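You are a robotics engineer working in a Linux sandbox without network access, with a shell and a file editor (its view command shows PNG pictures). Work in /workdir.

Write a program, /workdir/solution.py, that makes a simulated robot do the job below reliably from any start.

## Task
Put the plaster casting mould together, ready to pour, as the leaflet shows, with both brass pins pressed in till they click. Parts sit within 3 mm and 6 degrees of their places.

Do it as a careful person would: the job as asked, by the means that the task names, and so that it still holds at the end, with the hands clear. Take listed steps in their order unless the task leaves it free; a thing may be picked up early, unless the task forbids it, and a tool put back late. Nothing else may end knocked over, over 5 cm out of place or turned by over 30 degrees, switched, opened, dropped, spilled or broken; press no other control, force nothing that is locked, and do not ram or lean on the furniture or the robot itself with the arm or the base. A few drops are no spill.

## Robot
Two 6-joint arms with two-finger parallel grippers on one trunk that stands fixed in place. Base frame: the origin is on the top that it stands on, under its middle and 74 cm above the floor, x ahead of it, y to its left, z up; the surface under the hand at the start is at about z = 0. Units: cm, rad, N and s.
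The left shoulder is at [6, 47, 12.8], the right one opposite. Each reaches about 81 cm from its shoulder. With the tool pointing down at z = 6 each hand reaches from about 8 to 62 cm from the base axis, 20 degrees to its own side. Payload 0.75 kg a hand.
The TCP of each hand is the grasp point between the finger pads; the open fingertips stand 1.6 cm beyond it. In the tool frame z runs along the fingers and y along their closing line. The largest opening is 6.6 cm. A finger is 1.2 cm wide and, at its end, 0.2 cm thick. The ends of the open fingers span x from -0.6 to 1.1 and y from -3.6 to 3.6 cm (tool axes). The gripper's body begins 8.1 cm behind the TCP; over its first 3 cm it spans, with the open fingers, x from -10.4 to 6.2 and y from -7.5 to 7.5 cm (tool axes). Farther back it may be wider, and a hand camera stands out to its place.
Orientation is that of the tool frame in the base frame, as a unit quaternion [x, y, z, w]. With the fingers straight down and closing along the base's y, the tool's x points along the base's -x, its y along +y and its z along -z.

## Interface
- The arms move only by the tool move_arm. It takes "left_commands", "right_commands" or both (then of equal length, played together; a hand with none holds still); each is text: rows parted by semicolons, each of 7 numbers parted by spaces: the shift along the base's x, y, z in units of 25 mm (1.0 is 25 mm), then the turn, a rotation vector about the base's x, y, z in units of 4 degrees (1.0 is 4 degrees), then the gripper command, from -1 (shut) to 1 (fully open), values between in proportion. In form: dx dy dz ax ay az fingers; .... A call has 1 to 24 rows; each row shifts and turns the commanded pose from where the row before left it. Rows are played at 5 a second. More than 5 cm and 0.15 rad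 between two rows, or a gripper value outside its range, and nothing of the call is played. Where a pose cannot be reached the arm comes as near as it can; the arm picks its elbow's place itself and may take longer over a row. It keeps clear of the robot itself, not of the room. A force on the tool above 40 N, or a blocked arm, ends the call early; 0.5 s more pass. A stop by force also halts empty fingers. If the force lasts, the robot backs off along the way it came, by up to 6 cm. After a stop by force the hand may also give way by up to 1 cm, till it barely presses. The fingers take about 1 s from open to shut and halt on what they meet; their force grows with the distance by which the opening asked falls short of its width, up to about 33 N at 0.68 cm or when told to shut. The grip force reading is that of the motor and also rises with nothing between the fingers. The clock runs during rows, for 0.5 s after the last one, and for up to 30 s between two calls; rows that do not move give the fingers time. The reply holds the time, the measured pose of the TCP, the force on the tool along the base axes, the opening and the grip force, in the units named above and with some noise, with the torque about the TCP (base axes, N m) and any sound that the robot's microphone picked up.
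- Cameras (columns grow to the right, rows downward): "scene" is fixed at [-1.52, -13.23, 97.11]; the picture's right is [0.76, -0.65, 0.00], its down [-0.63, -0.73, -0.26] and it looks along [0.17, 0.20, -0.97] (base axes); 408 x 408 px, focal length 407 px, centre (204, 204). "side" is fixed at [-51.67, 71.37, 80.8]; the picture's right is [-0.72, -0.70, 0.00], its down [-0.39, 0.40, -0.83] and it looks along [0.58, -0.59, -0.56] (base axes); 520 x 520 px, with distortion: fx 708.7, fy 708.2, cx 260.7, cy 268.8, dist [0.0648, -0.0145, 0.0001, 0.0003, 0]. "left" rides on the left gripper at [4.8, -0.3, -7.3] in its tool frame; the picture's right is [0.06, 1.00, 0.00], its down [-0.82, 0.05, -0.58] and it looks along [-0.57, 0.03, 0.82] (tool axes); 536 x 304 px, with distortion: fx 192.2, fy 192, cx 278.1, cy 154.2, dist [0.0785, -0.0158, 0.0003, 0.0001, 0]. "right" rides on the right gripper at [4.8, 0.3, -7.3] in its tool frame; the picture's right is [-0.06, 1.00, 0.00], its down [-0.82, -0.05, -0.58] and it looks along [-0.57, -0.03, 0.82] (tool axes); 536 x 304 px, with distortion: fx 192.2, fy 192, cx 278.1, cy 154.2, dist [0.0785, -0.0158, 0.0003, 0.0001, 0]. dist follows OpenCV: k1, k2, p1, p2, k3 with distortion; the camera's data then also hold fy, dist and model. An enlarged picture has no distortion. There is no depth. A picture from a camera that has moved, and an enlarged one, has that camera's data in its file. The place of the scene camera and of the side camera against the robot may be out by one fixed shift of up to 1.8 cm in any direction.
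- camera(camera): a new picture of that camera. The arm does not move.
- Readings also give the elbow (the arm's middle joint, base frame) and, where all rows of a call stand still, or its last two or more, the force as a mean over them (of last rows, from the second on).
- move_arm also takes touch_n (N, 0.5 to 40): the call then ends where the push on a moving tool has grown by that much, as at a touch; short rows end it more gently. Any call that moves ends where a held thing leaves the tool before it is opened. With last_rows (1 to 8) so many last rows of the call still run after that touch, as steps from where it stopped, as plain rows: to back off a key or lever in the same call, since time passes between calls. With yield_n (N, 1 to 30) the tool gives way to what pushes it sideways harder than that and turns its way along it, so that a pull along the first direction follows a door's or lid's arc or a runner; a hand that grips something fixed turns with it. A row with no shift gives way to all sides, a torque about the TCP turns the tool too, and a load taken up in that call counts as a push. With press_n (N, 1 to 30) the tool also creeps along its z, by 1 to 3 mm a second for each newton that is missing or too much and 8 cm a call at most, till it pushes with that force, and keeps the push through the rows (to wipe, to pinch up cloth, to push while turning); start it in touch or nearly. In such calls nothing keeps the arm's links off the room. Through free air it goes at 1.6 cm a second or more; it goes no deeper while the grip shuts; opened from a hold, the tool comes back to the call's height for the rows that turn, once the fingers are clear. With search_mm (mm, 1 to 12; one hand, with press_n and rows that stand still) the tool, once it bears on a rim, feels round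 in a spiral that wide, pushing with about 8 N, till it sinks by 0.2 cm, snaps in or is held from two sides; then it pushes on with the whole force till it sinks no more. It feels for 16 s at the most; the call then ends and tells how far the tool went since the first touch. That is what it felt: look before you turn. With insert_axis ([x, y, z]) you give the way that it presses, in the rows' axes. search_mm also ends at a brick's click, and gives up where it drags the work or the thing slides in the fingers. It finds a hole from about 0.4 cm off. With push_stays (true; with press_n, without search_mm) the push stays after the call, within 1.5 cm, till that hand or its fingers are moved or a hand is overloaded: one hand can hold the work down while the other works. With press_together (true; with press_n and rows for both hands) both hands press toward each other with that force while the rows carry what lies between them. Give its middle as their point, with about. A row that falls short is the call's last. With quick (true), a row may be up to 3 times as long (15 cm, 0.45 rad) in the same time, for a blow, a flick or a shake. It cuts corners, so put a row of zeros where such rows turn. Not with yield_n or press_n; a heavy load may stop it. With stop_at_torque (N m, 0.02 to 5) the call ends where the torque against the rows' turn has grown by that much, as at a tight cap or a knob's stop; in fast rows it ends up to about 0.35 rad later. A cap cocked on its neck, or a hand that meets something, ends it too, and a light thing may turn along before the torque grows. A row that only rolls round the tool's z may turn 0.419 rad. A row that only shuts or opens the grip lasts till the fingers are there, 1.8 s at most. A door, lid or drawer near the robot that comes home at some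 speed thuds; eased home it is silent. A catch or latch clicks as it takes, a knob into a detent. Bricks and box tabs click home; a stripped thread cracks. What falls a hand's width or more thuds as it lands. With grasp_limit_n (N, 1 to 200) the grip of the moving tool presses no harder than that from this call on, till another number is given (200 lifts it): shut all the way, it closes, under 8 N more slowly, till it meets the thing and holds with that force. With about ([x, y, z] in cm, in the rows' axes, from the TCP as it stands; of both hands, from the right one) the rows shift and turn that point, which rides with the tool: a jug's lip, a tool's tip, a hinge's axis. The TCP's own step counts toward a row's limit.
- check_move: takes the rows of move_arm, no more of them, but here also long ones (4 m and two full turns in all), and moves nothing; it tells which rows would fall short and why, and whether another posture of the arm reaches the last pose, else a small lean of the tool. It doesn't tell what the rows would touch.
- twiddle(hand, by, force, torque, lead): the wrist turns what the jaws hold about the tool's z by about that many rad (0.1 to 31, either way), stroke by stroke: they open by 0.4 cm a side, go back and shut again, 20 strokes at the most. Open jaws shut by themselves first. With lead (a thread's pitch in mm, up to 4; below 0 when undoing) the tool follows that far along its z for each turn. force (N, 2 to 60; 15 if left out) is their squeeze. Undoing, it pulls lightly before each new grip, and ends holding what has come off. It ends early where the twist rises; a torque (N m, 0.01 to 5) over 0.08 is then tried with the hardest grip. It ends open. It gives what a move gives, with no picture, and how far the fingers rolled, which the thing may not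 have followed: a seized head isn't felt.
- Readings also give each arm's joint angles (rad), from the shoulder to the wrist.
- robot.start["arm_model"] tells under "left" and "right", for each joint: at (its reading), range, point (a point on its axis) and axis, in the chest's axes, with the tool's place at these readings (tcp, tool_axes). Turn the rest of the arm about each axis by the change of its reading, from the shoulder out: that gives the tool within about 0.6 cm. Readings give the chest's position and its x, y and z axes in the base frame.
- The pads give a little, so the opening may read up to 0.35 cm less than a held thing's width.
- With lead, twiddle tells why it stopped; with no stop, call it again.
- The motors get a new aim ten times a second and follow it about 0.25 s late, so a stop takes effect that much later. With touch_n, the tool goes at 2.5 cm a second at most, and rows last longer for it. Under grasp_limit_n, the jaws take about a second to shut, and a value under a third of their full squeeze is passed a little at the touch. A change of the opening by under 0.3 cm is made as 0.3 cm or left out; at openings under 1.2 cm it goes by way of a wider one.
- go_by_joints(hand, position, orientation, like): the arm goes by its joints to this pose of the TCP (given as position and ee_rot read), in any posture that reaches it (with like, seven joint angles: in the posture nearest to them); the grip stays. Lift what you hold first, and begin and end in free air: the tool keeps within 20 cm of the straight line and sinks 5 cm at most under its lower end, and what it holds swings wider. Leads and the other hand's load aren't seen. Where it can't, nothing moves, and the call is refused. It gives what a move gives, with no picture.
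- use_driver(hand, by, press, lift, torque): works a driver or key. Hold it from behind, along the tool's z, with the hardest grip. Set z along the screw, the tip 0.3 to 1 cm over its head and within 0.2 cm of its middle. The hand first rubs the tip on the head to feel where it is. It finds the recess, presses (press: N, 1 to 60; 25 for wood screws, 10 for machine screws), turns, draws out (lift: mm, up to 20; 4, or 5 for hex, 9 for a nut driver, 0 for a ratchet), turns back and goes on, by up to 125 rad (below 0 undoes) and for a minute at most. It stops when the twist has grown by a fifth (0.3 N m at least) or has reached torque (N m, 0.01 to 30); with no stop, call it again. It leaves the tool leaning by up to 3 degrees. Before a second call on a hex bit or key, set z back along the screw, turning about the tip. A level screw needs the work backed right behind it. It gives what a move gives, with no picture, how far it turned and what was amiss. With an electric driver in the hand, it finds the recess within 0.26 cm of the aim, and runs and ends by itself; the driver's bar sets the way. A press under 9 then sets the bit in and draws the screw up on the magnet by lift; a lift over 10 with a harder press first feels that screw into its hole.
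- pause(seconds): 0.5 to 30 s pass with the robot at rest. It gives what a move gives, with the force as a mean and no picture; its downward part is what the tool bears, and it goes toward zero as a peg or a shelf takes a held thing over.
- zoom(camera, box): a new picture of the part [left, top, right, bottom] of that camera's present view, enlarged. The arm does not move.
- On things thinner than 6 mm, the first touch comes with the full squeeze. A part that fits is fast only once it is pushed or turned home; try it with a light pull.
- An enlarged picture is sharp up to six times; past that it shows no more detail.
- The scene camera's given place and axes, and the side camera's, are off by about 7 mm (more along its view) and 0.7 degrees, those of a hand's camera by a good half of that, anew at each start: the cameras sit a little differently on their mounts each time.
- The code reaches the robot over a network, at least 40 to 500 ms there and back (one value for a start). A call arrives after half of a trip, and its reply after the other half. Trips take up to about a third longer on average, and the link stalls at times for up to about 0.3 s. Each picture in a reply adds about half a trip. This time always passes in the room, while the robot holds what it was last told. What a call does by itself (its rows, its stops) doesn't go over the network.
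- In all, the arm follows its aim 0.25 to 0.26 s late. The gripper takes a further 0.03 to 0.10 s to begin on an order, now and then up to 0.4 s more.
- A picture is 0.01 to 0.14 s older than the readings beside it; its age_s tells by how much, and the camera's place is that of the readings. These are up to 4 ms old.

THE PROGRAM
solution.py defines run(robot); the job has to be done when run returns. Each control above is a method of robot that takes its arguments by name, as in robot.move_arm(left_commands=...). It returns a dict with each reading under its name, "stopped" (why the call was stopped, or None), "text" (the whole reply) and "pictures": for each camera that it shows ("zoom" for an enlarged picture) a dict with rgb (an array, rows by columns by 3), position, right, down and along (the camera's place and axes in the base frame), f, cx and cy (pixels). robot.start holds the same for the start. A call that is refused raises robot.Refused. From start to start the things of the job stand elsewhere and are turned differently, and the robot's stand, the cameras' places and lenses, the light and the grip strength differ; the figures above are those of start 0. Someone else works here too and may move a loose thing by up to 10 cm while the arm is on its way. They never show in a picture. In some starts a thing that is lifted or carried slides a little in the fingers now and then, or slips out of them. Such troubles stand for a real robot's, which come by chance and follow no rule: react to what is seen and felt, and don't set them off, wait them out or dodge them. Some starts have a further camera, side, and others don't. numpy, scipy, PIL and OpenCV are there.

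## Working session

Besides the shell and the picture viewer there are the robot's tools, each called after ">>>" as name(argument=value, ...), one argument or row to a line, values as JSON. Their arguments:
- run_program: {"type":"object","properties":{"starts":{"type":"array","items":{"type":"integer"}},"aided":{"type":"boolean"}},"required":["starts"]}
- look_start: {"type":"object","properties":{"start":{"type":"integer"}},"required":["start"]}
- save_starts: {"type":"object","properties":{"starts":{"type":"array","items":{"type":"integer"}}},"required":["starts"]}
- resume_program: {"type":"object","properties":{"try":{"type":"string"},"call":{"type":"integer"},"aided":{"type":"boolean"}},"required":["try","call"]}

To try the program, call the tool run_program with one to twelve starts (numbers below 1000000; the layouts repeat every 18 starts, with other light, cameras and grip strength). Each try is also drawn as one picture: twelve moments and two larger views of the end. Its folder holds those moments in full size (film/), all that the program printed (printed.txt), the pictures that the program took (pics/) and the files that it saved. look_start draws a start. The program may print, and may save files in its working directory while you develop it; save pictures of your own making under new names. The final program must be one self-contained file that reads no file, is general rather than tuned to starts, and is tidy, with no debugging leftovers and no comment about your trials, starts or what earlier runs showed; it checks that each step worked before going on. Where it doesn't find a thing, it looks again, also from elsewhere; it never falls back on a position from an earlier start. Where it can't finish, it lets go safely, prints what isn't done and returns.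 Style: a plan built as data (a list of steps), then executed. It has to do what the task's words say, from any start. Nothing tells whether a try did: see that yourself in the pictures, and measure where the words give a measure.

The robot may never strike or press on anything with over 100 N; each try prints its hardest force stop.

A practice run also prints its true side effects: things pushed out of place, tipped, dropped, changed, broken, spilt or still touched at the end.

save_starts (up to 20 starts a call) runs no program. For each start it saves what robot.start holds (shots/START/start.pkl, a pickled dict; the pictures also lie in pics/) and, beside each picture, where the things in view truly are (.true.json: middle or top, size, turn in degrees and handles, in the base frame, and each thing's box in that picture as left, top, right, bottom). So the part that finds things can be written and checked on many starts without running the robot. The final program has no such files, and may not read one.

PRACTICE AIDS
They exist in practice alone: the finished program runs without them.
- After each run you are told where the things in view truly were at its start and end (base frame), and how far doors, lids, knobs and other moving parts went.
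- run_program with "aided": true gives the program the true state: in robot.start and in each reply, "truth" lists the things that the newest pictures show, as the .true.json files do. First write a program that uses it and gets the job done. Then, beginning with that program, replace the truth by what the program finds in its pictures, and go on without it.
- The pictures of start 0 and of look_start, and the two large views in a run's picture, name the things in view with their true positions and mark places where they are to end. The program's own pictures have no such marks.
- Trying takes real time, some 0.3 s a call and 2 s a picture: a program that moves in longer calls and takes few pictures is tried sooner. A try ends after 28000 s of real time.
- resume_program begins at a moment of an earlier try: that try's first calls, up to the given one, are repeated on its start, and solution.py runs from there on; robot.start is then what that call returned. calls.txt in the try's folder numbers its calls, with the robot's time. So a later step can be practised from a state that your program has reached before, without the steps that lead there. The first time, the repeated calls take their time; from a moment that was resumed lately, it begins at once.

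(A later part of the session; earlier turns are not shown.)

```bash
cd /workdir && cat src/30_*.py
```

```text
# ------------------------------------------------------------------ pictures

MOST_EVIDENCE = 12          # the errors along one outline go together, so it counts as no more readings than this
OPPONENT = np.array([[1 / 3, 1 / 3, 1 / 3], [1.0, -1.0, 0.0], [0.5, 0.5, -1.0]], np.float32)


class View:
    """A pinhole picture with its camera's pose (x right, y down, z along the view)."""

    def __init__(self, rgb, pose, f, centre, white=None):
        self.rgb, self.pose, self.f, self.centre, self.white = rgb, pose, f, np.array(centre, float), white
        self.size = np.array(rgb.shape[1::-1])
        self._maps = {}

    @classmethod
    def of(cls, picture):
        rot = Rotation.from_matrix(np.c_[picture["right"], picture["down"], picture["along"]]).as_matrix()
        rgb, f, centre = picture["rgb"], picture["f"], (picture["cx"] - 0.5, picture["cy"] - 0.5)
        view = cls(rgb, frame(rot, picture["position"]), f, centre)
        if "dist" not in picture:
            return view
        lens = np.array([[f, 0, centre[0]], [0, picture["fy"], centre[1]], [0, 0, 1]])
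        ideal = np.array([[f, 0, centre[0]], [0, f, centre[1]], [0, 0, 1]])
        dist = np.array(picture["dist"], float)
        maps = cv2.initUndistortRectifyMap(lens, dist, None, ideal, tuple(view.size), cv2.CV_32FC1)
        view.rgb = cv2.remap(rgb, *maps, cv2.INTER_LINEAR, borderMode=cv2.BORDER_REPLICATE)
        corners = cv2.undistortPoints(np.array([[(0.0, 0.0)], [view.size]]), lens, dist, P=ideal)
        return view.cut(*corners[:, 0])

    @property
    def eye(self):
        return self.pose[:3, 3]

    def project(self, points):
        local = moved(inverse(self.pose), points)
        return self.centre + self.f * local[..., :2] / np.maximum(local[..., 2:], 0.1)

    def contains(self, pixels, margin=2):
        return np.all((pixels >= margin) & (pixels <= self.size - 1 - margin), -1)

    def on_level(self, pixels, z):
        """Where the rays through pixels meet the level plane at height z."""
        offsets = (np.asarray(pixels, float) - self.centre) / self.f
        rays = offsets @ self.pose[:3, :2].T + self.pose[:3, 2]
        return self.eye + rays * (z - self.eye[2]) / np.minimum(rays[..., 2:], -1e-3)

    def pixels_per_cm(self, point):
        return self.f / max((point - self.eye) @ self.pose[:3, 2], 1.0)

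    def cut(self, low, high, scale=1.0):
        """A part of the picture, resampled."""
        low = np.clip(np.floor(low), 0, self.size - 8).astype(int)
        high = np.clip(np.ceil(high), low + 8, self.size).astype(int)
        rgb = cv2.resize(self.rgb[low[1]:high[1], low[0]:high[0]], None, fx=scale, fy=scale,
                         interpolation=cv2.INTER_AREA if scale < 1 else cv2.INTER_CUBIC)
        return View(rgb, self.pose, self.f * scale, (self.centre - low + 0.5) * scale - 0.5, self.white)

    def patch(self, point, reach, detail):
        """The picture round a point, `detail` pixels to the centimetre, and its share that lies in this picture."""
        scale, half = detail / self.pixels_per_cm(point), int(reach * detail)
        source = self.cut(self.project(point) - half / scale, self.project(point) + half / scale, scale)
        corner = np.round(source.project(point)) - half
        slid = np.c_[np.eye(2), -corner]
        rgb = cv2.warpAffine(source.rgb, slid, (2 * half, 2 * half), borderMode=cv2.BORDER_REPLICATE)
        inside = cv2.warpAffine(np.ones(source.rgb.shape[:2], np.float32), slid, (2 * half, 2 * half))
        return View(rgb, self.pose, source.f, source.centre - corner, self.white), inside

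    def paste(self, other):
        """Lay another picture from the same camera into this one."""
        scale = self.f / other.f
        cv2.warpAffine(other.rgb, np.c_[scale * np.eye(2), self.centre - scale * other.centre], tuple(self.size),
                       self.rgb, cv2.INTER_LINEAR, cv2.BORDER_TRANSPARENT)

    def likeness(self, tint):
        """For each pixel, how well its colour lies in a range of tints."""
        if tint not in self._maps:
            logs = np.log((cv2.GaussianBlur(self.rgb.astype(np.float32), (0, 0), 0.8) + 3) / (self.white + 3))
            excess = 0
            for value, (low, high) in zip((logs @ (1, -1, 0), logs @ (-1, 2, -1)), tint):
                excess += ((value - np.clip(value, low, high)) / min(0.25 * (high - low), 0.08)) ** 2
            self._maps[tint] = np.exp(-excess).astype(np.float32)
        return self._maps[tint]

    def slopes(self, blur):
        """Colour gradients along the columns and the rows, in contrast of a step edge."""
        if blur not in self._maps:
            image = cv2.transform(self.rgb.astype(np.float32), OPPONENT)
            light = cv2.blur(image[..., 0], (41, 41))[..., None] + 25
            image = cv2.GaussianBlur(image, (0, 0), blur)
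            gain = 2.5 * np.hypot(blur, 1.0) / 8 / light
            self._maps[blur] = [cv2.Sobel(image, cv2.CV_32F, *d) * gain for d in ((1, 0), (0, 1))]
        return self._maps[blur]


def sample(image, pixels):
    pixels = pixels.astype(np.float32)
    return cv2.remap(image, pixels[..., 0], pixels[..., 1], cv2.INTER_LINEAR)


@dataclass
class Edges:
    """Edge samples of posed shapes as one view should show them."""
    points: np.ndarray
    pixels: np.ndarray
    normals: np.ndarray
    weights: np.ndarray


def in_sight(view, points, screens):
    """Which points the picture shows, past screens that are each a (shape, pose, margin)."""
    keep = view.contains(view.project(points)) & ((points - view.eye) @ view.pose[:3, 2] > 1)
    for shape, pose, margin in screens:
        if not keep.any():
            break
        to_screen = inverse(pose)
        eye, local = moved(to_screen, view.eye), moved(to_screen, points[keep])
        if np.linalg.norm(np.cross(unit(local - eye), shape.centre - eye), axis=1).min() < shape.radius + margin:
            keep[keep] = ~shape.hides(eye, local, grow=margin)
    return keep


def expected_edges(view, items, screens=()):
    """The visible edge samples of items, each a (shape, pose), with screens in the way."""
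    points, tangents, lengths = [], [], []
    for k, (shape, pose) in enumerate(items):
        index = shape.visible(moved(inverse(pose), view.eye))
        world = moved(pose, shape.points[index])
        keep = in_sight(view, world, [(*item, 0.0) for j, item in enumerate(items) if j != k] + list(screens))
        points.append(world[keep])
        tangents.append(shape.tangents[index[keep]] @ pose[:3, :3].T)
        lengths.append(shape.lengths[index[keep]])
    points, tangents = np.vstack(points), np.vstack(tangents)
    pixels = view.project(points)
    run = (view.project(points + 0.01 * tangents) - pixels) * 100
    weights = np.minimum(np.linalg.norm(run, axis=1) * np.concatenate(lengths), 10.0)
    return Edges(points, pixels, unit(run)[:, ::-1] * (1, -1), weights)


def edge_strength(view, edges, reach, blur):
    """Contrast across each expected edge, at offsets of up to `reach` pixels along its normal."""
    offsets = np.linspace(-reach, reach, 2 * int(np.clip(np.ceil(reach / (0.6 * blur)), 2, 14)) + 1)
    spots = edges.pixels[:, None] + offsets[:, None] * edges.normals[:, None]
    gx, gy = (sample(g, spots) for g in view.slopes(blur))
    nx, ny = edges.normals.T[:, :, None, None]
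    across, along = np.linalg.norm(gx * nx + gy * ny, axis=2), np.linalg.norm(gy * nx - gx * ny, axis=2)
    return offsets, across, along


def edge_peaks(view, edges, reach, blur):
    """Offsets and trust of the picture's edges near each expected edge."""
    offsets, across, along = edge_strength(view, edges, reach, blur)
    before, mid, after = across[:, :-2], across[:, 1:-1], across[:, 2:]
    contrast = np.maximum(mid - 1.5 * along[:, 1:-1], 0)
    trust = ((mid > before) & (mid >= after)) * contrast ** 2 / (contrast ** 2 + 0.08 ** 2)
    between = 0.5 * (before - after) / np.minimum(before - 2 * mid + after, -1e-6)
    return offsets[1:-1] + np.clip(between, -0.5, 0.5) * (offsets[1] - offsets[0]), trust


def agreement(view, items, screens=(), within=1.5):
    """The share of the expected outline that the picture shows, and that outline's length."""
    edges = expected_edges(view, items, screens)
    if len(edges.points) < 5:
        return 0.0, 0.0
    found, trust = edge_peaks(view, edges, 2 * within + 1, 1.0)
    hits = np.max(trust * np.exp(-0.5 * (found / within) ** 2), axis=1)
    return np.average(hits, weights=edges.weights), edges.weights.sum()


def tint_spots(view, shape, pose, screens=()):
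    """Pixels on a posed shape, and pixels close round it."""
    eye = moved(inverse(pose), view.eye)
    round_it = shape.outer[~shape.hides(eye, eye + 3 * (shape.outer - eye), grow=0.25)]
    spots = (moved(pose, local) for local in (shape.inner, round_it))
    return [view.project(points[in_sight(view, points, screens)]) for points in spots]


def quality(view, kind, pose, screens=()):
    """How well the picture shows a thing at a pose, by edges and colour, and the share of it that is in sight."""
    within = np.clip(0.1 * view.pixels_per_cm(moved(pose, kind.shape.centre)), 1.0, 2.0)
    edge_score, length = agreement(view, [(kind.shape, pose)], screens, within)
    seen = in_sight(view, moved(pose, kind.shape.inner), screens).mean()
    if length < 15 or not seen:
        return 0.0, 0.0
    on, beside = tint_spots(view, kind.tinted, pose, screens)
    if view.white is None or not kind.tint_weight or not len(on) or not len(beside):
        return edge_score, seen
    fill, spill = (sample(view.likeness(kind.tint), spots[None]).mean() for spots in (on, beside))
    return (edge_score + kind.tint_weight * (fill - SPILL * spill)) / (1 + kind.tint_weight), seen


def twisted(twist, about):
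    """The rigid motion of a shift and a turn about a point."""
    return shift(twist[:3]) @ turn(twist[3:], about)


def pixel_slopes(view, edges, about):
    """How far each edge sample moves along its normal for each part of a twist about a point."""
    local = moved(inverse(view.pose), edges.points)
    lean = np.sum(edges.normals * local[:, :2], 1) / local[:, 2]
    pull = np.c_[edges.normals, -lean] @ view.pose[:3, :3].T * (view.f / local[:, 2:])
    return np.c_[pull, np.cross(edges.points - about, pull)]


@dataclass
class Fit:
    """The twist that lays a shape closest on a picture's edges, and the one to believe, with its covariance."""
    closest: np.ndarray
    twist: np.ndarray
    covariance: np.ndarray


def fit(view, items, doubt, about, screens=(), start=np.zeros(6), reach=10):
    """Twist items about a point till their edges lie on those of a picture.

    `doubt` is the covariance of the twist beforehand, and edges are sought within `reach` pixels of `start`.
    """
    basis = np.linalg.cholesky(doubt)
    state, normal, pull = np.linalg.solve(basis, start), np.zeros((6, 6)), np.zeros(6)
    for reach in [r for r in (12, 8, 5) if r <= reach] + [3.5, 2.5]:
        blur = 1.0 if reach < 6 else 1.5 if reach < 10 else 2.2
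        motion = twisted(basis @ state, about)
        edges = expected_edges(view, [(shape, motion @ pose) for shape, pose in items], screens)
        if len(edges.points) < 4:
            break
        slope, before = pixel_slopes(view, edges, moved(motion, about)) @ basis, state
        found, trust = edge_peaks(view, edges, reach + blur, blur)
        for width in reach * np.array([0.7, 0.55, 0.42, 0.33, 0.26, 0.26]):
            near = trust * np.exp(-0.5 * ((found - (slope @ (state - before))[:, None]) / width) ** 2)
            total = near.sum(1)
            target = np.sum(near * found, 1) / (total + 1e-9) + slope @ before
            weighted = slope.T * (edges.weights / 12 * total / (total + 0.3) / max(0.5 * width, 0.5) ** 2)
            normal, pull = weighted @ slope, weighted @ target
            state = np.linalg.solve(normal + np.eye(6), pull)
        normal, pull = (term / (1 + edges.weights.sum() / 12 / MOST_EVIDENCE) for term in (normal, pull))
    covariance = np.linalg.inv(normal + np.eye(6))
    return Fit(basis @ state, basis @ covariance @ pull, basis @ covariance @ basis.T)


def fitted_pose(view, kind, pose, doubt, screens=(), reach=8):
    about = moved(pose, kind.shape.centre)
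    return twisted(fit(view, [(kind.shape, pose)], doubt, about, screens, reach=reach).closest, about) @ pose


def spread(shifts, turns):
    """The covariance of a twist whose parts are independent."""
    return np.diag(np.r_[np.broadcast_to(shifts, 3), np.broadcast_to(turns, 3)] ** 2)


# ------------------------------------------------------------------ searching a picture

HEADINGS = 12
SPILL = 0.7


def heading_maps(view):
    """For each edge direction, how clearly the picture shows such an edge at each pixel."""
    gx, gy = view.slopes(1.0)
    xx, xy, yy = (np.einsum("ijk,ijk->ij", a, b) for a, b in ((gx, gx), (gx, gy), (gy, gy)))
    strength = np.hypot(xx - yy, 2 * xy) + 1e-9
    cos, sin, strength = (xx - yy) / strength, 2 * xy / strength, strength / (strength + 0.1 ** 2)
    angles = np.arange(HEADINGS, dtype=np.float32)[:, None, None] * np.float32(2 * np.pi / HEADINGS)
    return strength * (np.maximum(cos * np.cos(angles) + sin * np.sin(angles), 0) ** 2 - 0.25) / np.float32(0.75)


def slide(maps, layers, pixels, reach):
    """The mean of the maps' layers over some pixels, for each shift of up to `reach` pixels."""
    windows = np.lib.stride_tricks.sliding_window_view(maps, (2 * reach + 1,) * 2, axis=(1, 2))
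    col, row = np.clip(np.round(pixels).astype(int) - reach, 0, np.array(windows.shape[2:0:-1]) - 1).T
    return windows[layers, row, col].mean(0)


def slide_edges(maps, edges, reach, most=90):
    """How well edges match for each shift. Edges of all directions count nearly alike, however long they are."""
    headings = np.round(np.arctan2(*edges.normals.T[::-1]) * HEADINGS / np.pi).astype(int) % HEADINGS
    lengths = np.convolve(np.tile(np.bincount(headings, edges.weights, HEADINGS), 3), np.ones(3), "same")
    running = np.cumsum(edges.weights / (lengths[HEADINGS + headings] + 0.1 * edges.weights.sum()))
    pick = np.searchsorted(running, (np.arange(most) + 0.5) / most * running[-1])
    return slide(maps, headings[pick], edges.pixels[pick], reach)


def register(view, items, doubt, about, screens, detail):
    """Fit items to a picture from as many first guesses as their doubt calls for, and give the best fit."""
    def posed(twist):
        return [(shape, twisted(twist, about) @ pose) for shape, pose in items]

    def wander_in(picture, covariance):
        slope = pixel_slopes(picture, expected_edges(picture, items, screens), about)
        return 3 * np.sqrt(np.mean(np.sum(slope @ covariance * slope, 1)))

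    across, scale = np.c_[view.pose[:3, :2].T, np.zeros((2, 3))], view.pixels_per_cm(about)
    sideways = across @ doubt @ across.T
    gain, wander = doubt @ across.T @ np.linalg.inv(sideways), 3 * np.sqrt(np.linalg.eigvalsh(sideways)[-1])
    pixels = view.project(np.vstack([moved(pose, shape.corners) for shape, pose in items]))
    part = view.cut(pixels.min(0) - wander * scale - 30, pixels.max(0) + wander * scale + 30, min(1, 20 / scale))
    slides = wander * scale > 10 and wander * detail > 3
    rest = doubt - gain @ across @ doubt if slides else doubt
    starts = [np.zeros(6)]
    if wander_in(part, rest) > 6:
        starts += list(np.random.default_rng(0).multivariate_normal(starts[0], 1.5 * rest, 10, check_valid="ignore"))
    if slides:
        extent = np.linalg.norm(expected_edges(view, items, screens).points - about, axis=1).max()
        patch, inside = view.patch(about, wander + 1.4 * extent, detail)
        maps, reach = heading_maps(patch) * inside, int(wander * detail)
        shifts = grid(*[np.arange(-reach, reach + 1) / detail] * 2)[:, ::-1]
        odds = 0.01 * np.sum(shifts @ np.linalg.inv(sideways) * shifts, 1)
    best = (-np.inf, None)
    for start in starts:
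        if slides and len((edges := expected_edges(patch, posed(start), screens)).points):
            start = start + gain @ shifts[np.argmax(slide_edges(maps, edges, reach).ravel() - odds)]
        found = fit(part, items, doubt, about, screens, start, 8 if slides else min(wander_in(part, doubt) + 3, 12))
        score = agreement(part, posed(found.closest), screens)[0] if len(starts) > 1 else 1.0
        best = max(best, (score - 0.004 * found.twist @ np.linalg.solve(doubt, found.twist), found), key=lambda e: e[0])
        if best[0] > 0.82:
            break
    return best[1]


def resting_poses(kind, rests, step):
    """The poses in which a thing lies on the plane z = 0 with its middle over the origin."""
    for down, headings in rests:
        lying = turn(swing(np.array(down, float), -Z)) @ shift(-kind.shape.centre)
        lying[2, 3] -= moved(lying, kind.shape.corners)[:, 2].min()
        for heading in np.linspace(0, headings, max(1, round(headings / step)), endpoint=False):
            yield turn(Z * heading) @ lying


def seek(view, kind, tried, reach, places=1, poses=1):
    """Slide a thing in each of some poses over a picture, by up to `reach`. Gives the best, each as (score, pose)."""
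    shape, radius = kind.shape, int(reach * kind.detail)
    patch, inside = view.patch(moved(tried[0], shape.centre), reach + 1.5 * shape.radius + 1, kind.detail)
    weight = 0.0 if view.white is None else kind.tint_weight
    tint = (patch.likeness(kind.tint) * inside)[None] if weight else inside[None]
    if tint.sum() < 0.3 * (kind.tinted.radius * kind.detail) ** 2 * (kind in PARTS) + 1:
        return []
    maps, scores = heading_maps(patch) * inside, []
    for pose in tried:
        score = slide_edges(maps, expected_edges(patch, [(shape, pose)]), radius)
        if weight:
            fill, spill = (slide(tint, 0, spots[::1 + len(spots) // 35], radius)
                           for spots in tint_spots(patch, kind.tinted, pose))
            score = (score + weight * (fill - SPILL * spill)) / (1 + weight)
        scores.append(score.ravel())
    scores, found = np.array(scores), []
    shifts = grid(*[np.arange(-radius, radius + 1)] * 2)[:, ::-1]
    for _ in range(places):
        near = np.linalg.norm(shifts - shifts[scores.max(0).argmax()], axis=1) < 0.8 * shape.radius * kind.detail
        local = np.where(near, scores, -1)
        for k in np.argsort(-local.max(1))[:poses]:
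            middle = moved(tried[k], shape.centre)
            there = patch.on_level(patch.project(middle) + shifts[local[k].argmax()], middle[2])
            found.append((local[k].max(), shift(there - middle) @ tried[k]))
        scores[:, near] = -1
    return found


def ways_to_lie(kind, rests, spot):
    return [shift(spot) @ pose for pose in resting_poses(kind, rests, 4 / (kind.shape.radius * kind.detail))]


def identify(view, kind, spot, rests, screens):
    """The pose of a thing that lies near a spot as the picture bears it out best, with its quality."""
    reach, best = 1 + 0.2 * kind.shape.radius, (0.0, None)
    guesses = [pose for _, pose in seek(view, kind, ways_to_lie(kind, rests, spot), reach, poses=5)]
    if guesses and kind in PARTS:
        leans = [turn(Z * heading) @ turn(X * lean) @ turn(Z * (twist - heading)) for heading, lean, twist in
                 grid(np.arange(0, 360, 45), np.array([8, 15]) * (2 if kind is PIN else 1), (-6, 0, 6)) * DEG]
        tried = [shift(middle) @ lean @ shift(-middle) @ pose
                 for pose in guesses[:2] for middle in [moved(pose, kind.shape.centre)] for lean in leans]
        guesses += [pose for _, pose in seek(view, kind, tried, reach, poses=4)]
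    for pose in guesses:
        pose = fitted_pose(view, kind, pose, spread(0.7, (kind.tilt, kind.tilt, 0.1)), screens)
        score, seen = quality(view, kind, pose, screens)
        score = score * min(seen / 0.35, 1) - 0.8 / kind.shape.radius ** 1.3 * np.linalg.norm(levelling(kind, pose))
        best = max(best, (score, pose), key=lambda entry: entry[0])
    return best


def levelling(kind, pose):
    """The turn that would lay a thing flat in the nearest of its ways to lie."""
    down = -pose[2, :3]
    downs = np.array([twin[:3, :3] @ unit(rest) for rest, _ in kind.rests for twin in kind.twins])
    if kind.is_round:
        downs = downs[:, :1] * unit(down * (1, 1, 0)) + downs * Z
    return swing(pose[:3, :3] @ downs[np.argmax(downs @ down)], -Z)
```

```bash
cd /workdir && cat src/40_*.py
```

```text
# ------------------------------------------------------------------ what is known of where things are

class Trouble(Exception):
    """Something did not go as meant."""


class GiveUp(Exception):
    """Going on would do more harm than good."""


def carry_twist(pose):
    """The matrix that takes a twist in a frame's own axes to one about the origin."""
    rot = pose[:3, :3]
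    return np.block([[rot, np.cross(pose[:3, 3], rot.T).T], [np.zeros((3, 3)), rot]])


class Belief:
    """One Kalman filter over the errors of all cameras, joints and things, six to a node."""

    def __init__(self):
        self.nodes, self.covariance = [], np.zeros((0, 0))

    def add(self, node, covariance):
        node.belief, node.slot = self, slice(6 * len(self.nodes), 6 * len(self.nodes) + 6)
        self.nodes.append(node)
        self.covariance = np.pad(self.covariance, (0, 6))
        self.covariance[node.slot, node.slot] = covariance
        return node

    def slopes(self, node, about, seen_from=None):
        """How the errors twist a node about a point, relative to another node or to the room."""
        slopes = np.zeros((6, len(self.covariance)))
        for sign, link in ((1, node), (-1, seen_from)):
            while link is not None:
                slopes[:, link.slot] += sign * link.twists()
                link = link.parent
        return carry_twist(shift(-np.asarray(about))) @ slopes

    def doubt(self, slopes):
        return slopes @ self.covariance @ slopes.T

    def restate(self, node, slopes):
        """Let a node's errors be from now on these sums of the present ones."""
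        change = np.eye(len(self.covariance))
        change[node.slot] = slopes
        self.covariance = change @ self.covariance @ change.T

    def absorb(self, slopes, before, mean, after):
        """Take in that a quantity, with covariance `before`, has turned out as `mean` with covariance `after`."""
        gain = self.covariance @ slopes.T @ np.linalg.inv(before)
        self.covariance -= gain @ (before - after) @ gain.T
        self.covariance = (self.covariance + self.covariance.T) / 2
        for node in self.nodes:
            node.correct(gain[node.slot] @ mean)

    @contextmanager
    def on_trial(self):
        """Take back all that has been learnt meanwhile if trouble shows it to be unsound."""
        covariance, states = self.covariance.copy(), [(node, getattr(node, node.state)) for node in self.nodes]
        try:
            yield
        except Trouble:
            self.covariance = covariance
            for node, state in states:
                setattr(node, node.state, state)
            raise

    def measure(self, slopes, values, noise):
        noise = np.diag(np.broadcast_to(noise, len(values)) ** 2.0)
        self.absorb(slopes, self.doubt(slopes) + noise, values, np.zeros_like(noise))


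class Node:
    """A frame whose pose is estimated, in the room or riding on a parent."""
    state = "local"

    def __init__(self, local, parent=None):
        self.local, self.parent = local, parent

    @property
    def pose(self):
        return self.local if self.parent is None else self.parent.pose @ self.local

    def twists(self):
        return carry_twist(self.pose)

    def correct(self, error):
        self.local = self.local @ twisted(error, np.zeros(3))

    def loosen(self, covariance, at):
        """Allow that it has moved by a twist about the origin of frame `at`, in that frame's axes."""
        into = carry_twist(inverse(self.pose) @ at)
        self.belief.covariance[self.slot, self.slot] += into @ covariance @ into.T

    def ride_on(self, parent):
        pose = self.pose
        self.belief.restate(self, carry_twist(inverse(pose)) @ self.belief.slopes(self, np.zeros(3), parent))
        self.parent, self.local = parent, pose if parent is None else inverse(parent.pose) @ pose

    def displace(self, motion):
        """Move the frame by a known motion in its own axes."""
        self.belief.restate(self, carry_twist(inverse(motion)) @ np.eye(len(self.belief.covariance))[self.slot])
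        self.local = self.local @ motion


# ------------------------------------------------------------------ the arms

JOINT_AXES = (2, 1, 1, 2, 1, 2)
JOINT_STEPS = np.array([(0, 0, 0), (0, 0, 0), (5.955, 0, 30), (0, 0, 20), (0, 0, 10), (0, 0, 20)])
JOINT_RANGE = np.array([(-1.05, 1.32), (-1.2, 1.15), (0.5, 2.95), (-2.95, 2.95), (0.28, 2.12), (-2.97, 2.97)])
PARKED = np.array([-0.45, 0.0, 1.2, 0.0, 1.94, -0.45])
PLAY = np.array([5, 11, 7, 1.6, 1.6, 3]) * 1e-3
SAG = np.array([0, -15, -9, 0, 0, 0]) * 1e-3
STIFFNESS = np.array([70, 220, 200, 35, 70, 10]) * 100.0


class Arm:
    """An arm with soft joints. `q` is what its motors read, `aim` what they are told, `offsets` their errors.

    `leads` tells how far its aim must lead each joint before it moves, backward and forward.
    """
    state, parent = "offsets", None

    def __init__(self, robot, name):
        self.robot, self.name = robot, name
        side = 1 if name == "right" else -1
        self.signs = np.array([side, 1, 1, side, 1, side])
        self.shoulder = np.array([6, -47 * side, 12.8])
        self.offsets, self.leads, self.ways = np.zeros(6), SAG + np.outer((-1, 1), PLAY), np.zeros(6)
        self.jaws, self.held, self.grasp, self.clicked, self.calibrated = 1.0, None, None, False, False
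        self.astray, self.failures, self.outlooks = False, [], []
        self.read(robot.start)
        self.aim = self.q

    def frames(self, q):
        """The frame after each joint; the last one is the tool's."""
        angles = q * self.signs
        frames, pose = [], shift(self.shoulder)
        for k, axis in enumerate(JOINT_AXES):
            step = np.tile(shift(JOINT_STEPS[k]), angles.shape[:-1] + (1, 1))
            a, b = (axis + 1) % 3, (axis + 2) % 3
            step[..., a, a] = step[..., b, b] = np.cos(angles[..., k])
            step[..., b, a] = np.sin(angles[..., k])
            step[..., a, b] = -step[..., b, a]
            pose = pose @ step
            frames.append(pose)
        return frames

    def solve(self, poses):
        """The joint angles that put the tool at poses."""
        wrist = poses[..., :3, 3] - 20 * poses[..., :3, 2] - self.shoulder
        upper, crook = np.hypot(5.955, 30), np.arctan2(5.955, 30)
        bend = np.arccos(np.clip((np.sum(wrist ** 2, -1) - upper ** 2 - 900) / (60 * upper), -1, 1))
        lean = (np.arctan2(np.hypot(wrist[..., 0], wrist[..., 1]), wrist[..., 2])
                - np.arctan2(30 * np.sin(bend), upper + 30 * np.cos(bend)))
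        q = np.zeros(poses.shape[:-2] + (6,))
        q[..., 0] = np.arctan2(wrist[..., 1], wrist[..., 0]) * self.signs[0]
        q[..., 1], q[..., 2] = lean - crook, bend + crook
        rot = inverse(self.frames(q)[2]) @ poses
        q[..., 3] = np.arctan2(rot[..., 1, 2], rot[..., 0, 2]) * self.signs[3]
        q[..., 4] = np.arccos(np.clip(rot[..., 2, 2], -1, 1))
        q[..., 5] = np.arctan2(rot[..., 2, 1], -rot[..., 2, 0]) * self.signs[5]
        return q

    def readings_at(self, poses):
        return self.solve(poses) - self.offsets

    def pose_at(self, q):
        return self.frames(q + self.offsets)[5]

    @property
    def pose(self):
        return self.pose_at(self.q)

    def twists(self):
        frames = self.frames(self.q + self.offsets)
        return np.array([carry_twist(f)[:, 3 + axis] for f, axis in zip(frames, JOINT_AXES)]).T * self.signs

    def correct(self, error):
        self.offsets = self.offsets + error

    def loosen(self, angles):
        self.belief.covariance[self.slot, self.slot] += np.diag(np.broadcast_to(angles, 6) ** 2)

    def fingers(self, shapes):
        return [(shape, self.pose @ shift(0, side * self.width / 2, 0)) for shape, side in zip(shapes, SIDES)]

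    def read(self, reply):
        pose = self.frames(np.delete(reply[f"{self.name}_joint angles"], 2))[5]
        pose[:3, 3] = reply[f"{self.name}_position"]
        self.q, self.width = self.solve(pose), reply[f"{self.name}_gripper_width"]
        self.force = np.array(reply.get(f"{self.name}_mean force", reply[f"{self.name}_ft_force"]))
        self.clicked |= any(sound in reply["text"] for sound in ("click", "snap"))

    def send(self, aims, rest=2):
        """Play a row for each of the joint aims, then some that stand still."""
        aims = np.array([self.aim, *aims])
        legs = [np.linspace(a, b, 2 + int(size / 1.35))[1:] for a, b, size in zip(aims, aims[1:], self.row_sizes(aims))]
        aims = np.vstack([aims[:1], *legs, np.tile(aims[-1], (rest, 1))])
        self.loosen(np.sqrt(np.abs(np.diff(aims, axis=0)).sum()) * np.array([4, 4, 4, 8, 8, 8]) * 1e-4)
        while len(aims) > 1:
            poses = self.frames(aims[:25])[5]
            rows = np.c_[np.diff(poses[:, :3, 3], axis=0) / 2.5, rotvec_of(poses[1:] @ inverse(poses[:-1])) / (4 * DEG)]
            text = ";".join(" ".join(f"{value:.5f}" for value in (*row, self.jaws)) for row in rows)
            reply = self.robot.move_arm(**{f"{self.name}_commands": text})
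            self.read(reply)
            self.aim, aims = aims[len(rows)], aims[24:]
            if reply["stopped"] or np.abs(self.aim - self.q).max() > 0.25:
                self.aim, self.astray = self.q, True
                raise Trouble(f"the {self.name} arm was stopped: {reply['stopped'] or 'it fell short'}")

    def row_sizes(self, q):
        """How many rows at full pace it takes from each posture to the next."""
        poses = self.frames(q)[5]
        cosines = (np.sum(poses[1:, :3, :3] * poses[:-1, :3, :3], axis=(1, 2)) - 1) / 2
        return np.max([np.linalg.norm(np.diff(poses[:, :3, 3], axis=0), axis=1) / 3.2,
                       np.arccos(np.clip(cosines, -1, 1)) / 0.1, np.abs(np.diff(q, axis=0)).max(1) / 0.12], axis=0)

    def paced(self, corners, pace):
        """Joint angles, one set a row, along straight legs between corners, starting and ending gently."""
        fine = np.vstack([np.linspace(a, b, 20) for a, b in zip(corners[:-1], corners[1:])])
        covered = np.r_[0, np.cumsum(self.row_sizes(fine))] / pace
        rows = np.arange(int(covered[-1]) + 1 + 2 * (covered[-1] > 1))
        shares = np.cumsum(np.minimum(np.minimum(rows + 1, len(rows) - rows), 3))
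        return np.array([np.interp(shares / shares[-1] * covered[-1], covered, joint) for joint in fine.T]).T

    def follow(self, corners, pace=1.0):
        """Pass through joint readings in free air, and learn from the end how far the aims must lead."""
        start, anchor, ways, aims = self.q, self.q, np.zeros(6), []
        for q in self.paced([start, *corners], pace):
            going = np.abs(q - anchor) > 0.0007
            ways, anchor = np.where(going, np.sign(q - anchor), ways), np.where(going, q, anchor)
            aims.append(q + self.lead(ways))
        self.send(aims)
        error, went = self.aim - self.q - self.lead(ways), self.q - start
        if np.abs(went).max() > 0.15:
            self.leads += error * (ways != 0)
        else:
            self.leads += [ways < 0, ways > 0] * np.where(went * ways > 0.001, 0.6, 1.0) * error
        play = np.clip((self.leads[1] - self.leads[0]) / 2, 0.3 * PLAY, 2 * PLAY)
        self.leads = np.clip(self.leads.mean(0), SAG - 0.03, SAG + 0.03) + np.outer((-1, 1), play)
        self.ways = np.where(ways != 0, ways, self.ways)

    def lead(self, ways):
        """By how much the aims must lead the joints to move them in these directions, or to leave them at rest."""
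        return np.select([ways < 0, ways > 0], self.leads, np.clip(self.aim - self.q, *self.leads))

    def glide(self, pose, pace=0.5):
        """Move the tool along a straight line."""
        start = self.pose
        shares = np.linspace(0, 1, 2 + int(gap(start, pose)[0]))[1:]
        corners = self.readings_at(np.array([blend(start, pose, share) for share in shares]))
        if np.abs(np.diff([self.q, *corners], axis=0)).max() > 0.5 or posture_room(corners).min() < -0.04:
            raise Trouble(f"the {self.name} arm cannot go straight there")
        self.follow(corners, pace)

    def slopes_at(self, point):
        """How each joint shifts and turns a point that rides on the tool."""
        return carry_twist(shift(-moved(self.pose, point))) @ self.twists()

    def settle(self, pose, within, point=TIP):
        """Bring the tool to a pose, trimming with as few joints as will do, since each that moves may overshoot."""
        if gap(pose, self.pose)[0] > 0.3 or gap(pose, self.pose)[1] > 0.03:
            self.glide(pose)
        weights = 1 / np.array([within, within, 1.5 * within, *[0.008 + within / 15] * 3])
        for _ in range(8):
            miss = weights * np.r_[moved(pose, point) - moved(self.pose, point), rotvec_of(pose @ inverse(self.pose))]
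            if miss @ miss < 1.5:
                return
            slopes, used = weights[:, None] * self.slopes_at(point), grid(*[(0, 1)] * 6)[1:]
            steps = np.linalg.pinv(slopes * used[:, None]) @ miss
            risks = used * np.where(steps * self.ways > 0, 0.0006, 0.0016) * np.linalg.norm(slopes, axis=0)
            misses = np.sum((steps @ slopes.T - miss) ** 2 + risks ** 2, axis=1)
            if misses.min() > 0.9 * miss @ miss:
                return
            self.follow([self.q + steps[misses.argmin()]])

    def push(self, way, depth, limit, point=TIP, bearing=0.0):
        """Go along a direction by `depth`, or till a click, or till a force of `limit` gets the tool no farther.

        It bears down meanwhile with a force of `bearing`, tells how far it went, and leaves the arm at ease.
        """
        start, first, gone, force, self.clicked = self.pose, self.q, 0.0, 0.0, False
        ways = self.readings_at(shift(min(depth, 1.0) * way) @ start) - first
        lead = self.lead(ways * (np.abs(ways) > 0.001))
        while gone < depth - 0.07 and force <= limit and not self.clicked and np.linalg.norm(self.force) < 34:
            ahead = self.readings_at(shift(min(gone + 0.22, depth) * way) @ start)
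            self.send([ahead + lead + (force * way - bearing * Z) @ self.slopes_at(point)[:3] / STIFFNESS])
            before, gone = gone, way @ (moved(self.pose, point) - moved(start, point))
            force = max(force + 3.0 * (gone - before < 0.06) - 3.0 * (gone - before > 0.3), 0.0)
        if force or bearing:
            self.send(self.paced([self.aim, self.q + self.leads.mean(0)], 0.5))
        return gone

    def set_jaws(self, opening):
        jaws = 2 * min(opening, WIDEST) / WIDEST - 1
        if abs(jaws - self.jaws) > 0.01:
            self.jaws = jaws
            self.send([], rest=4)

    def take_over(self, rise):
        """Rise by the joints, so that their aims are known from here on."""
        aim = np.clip(self.readings_at(shift(0, 0, rise) @ self.pose), *JOINT_RANGE.T)
        pose = self.frames(aim)[5]
        self.read(self.robot.go_by_joints(hand=self.name, position=pose[:3, 3].tolist(),
                                          orientation=Rotation.from_matrix(pose[:3, :3]).as_quat().tolist(),
                                          like=np.insert(aim, 2, 0).tolist()))
        self.aim, self.astray, self.leads = aim, False, SAG + np.outer((-1, 1), PLAY)


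def posture_room(q):
    """How far each posture is from the nearest end of a joint's working range."""
    return np.minimum(q - JOINT_RANGE[:, 0], JOINT_RANGE[:, 1] - q).min(-1)
```

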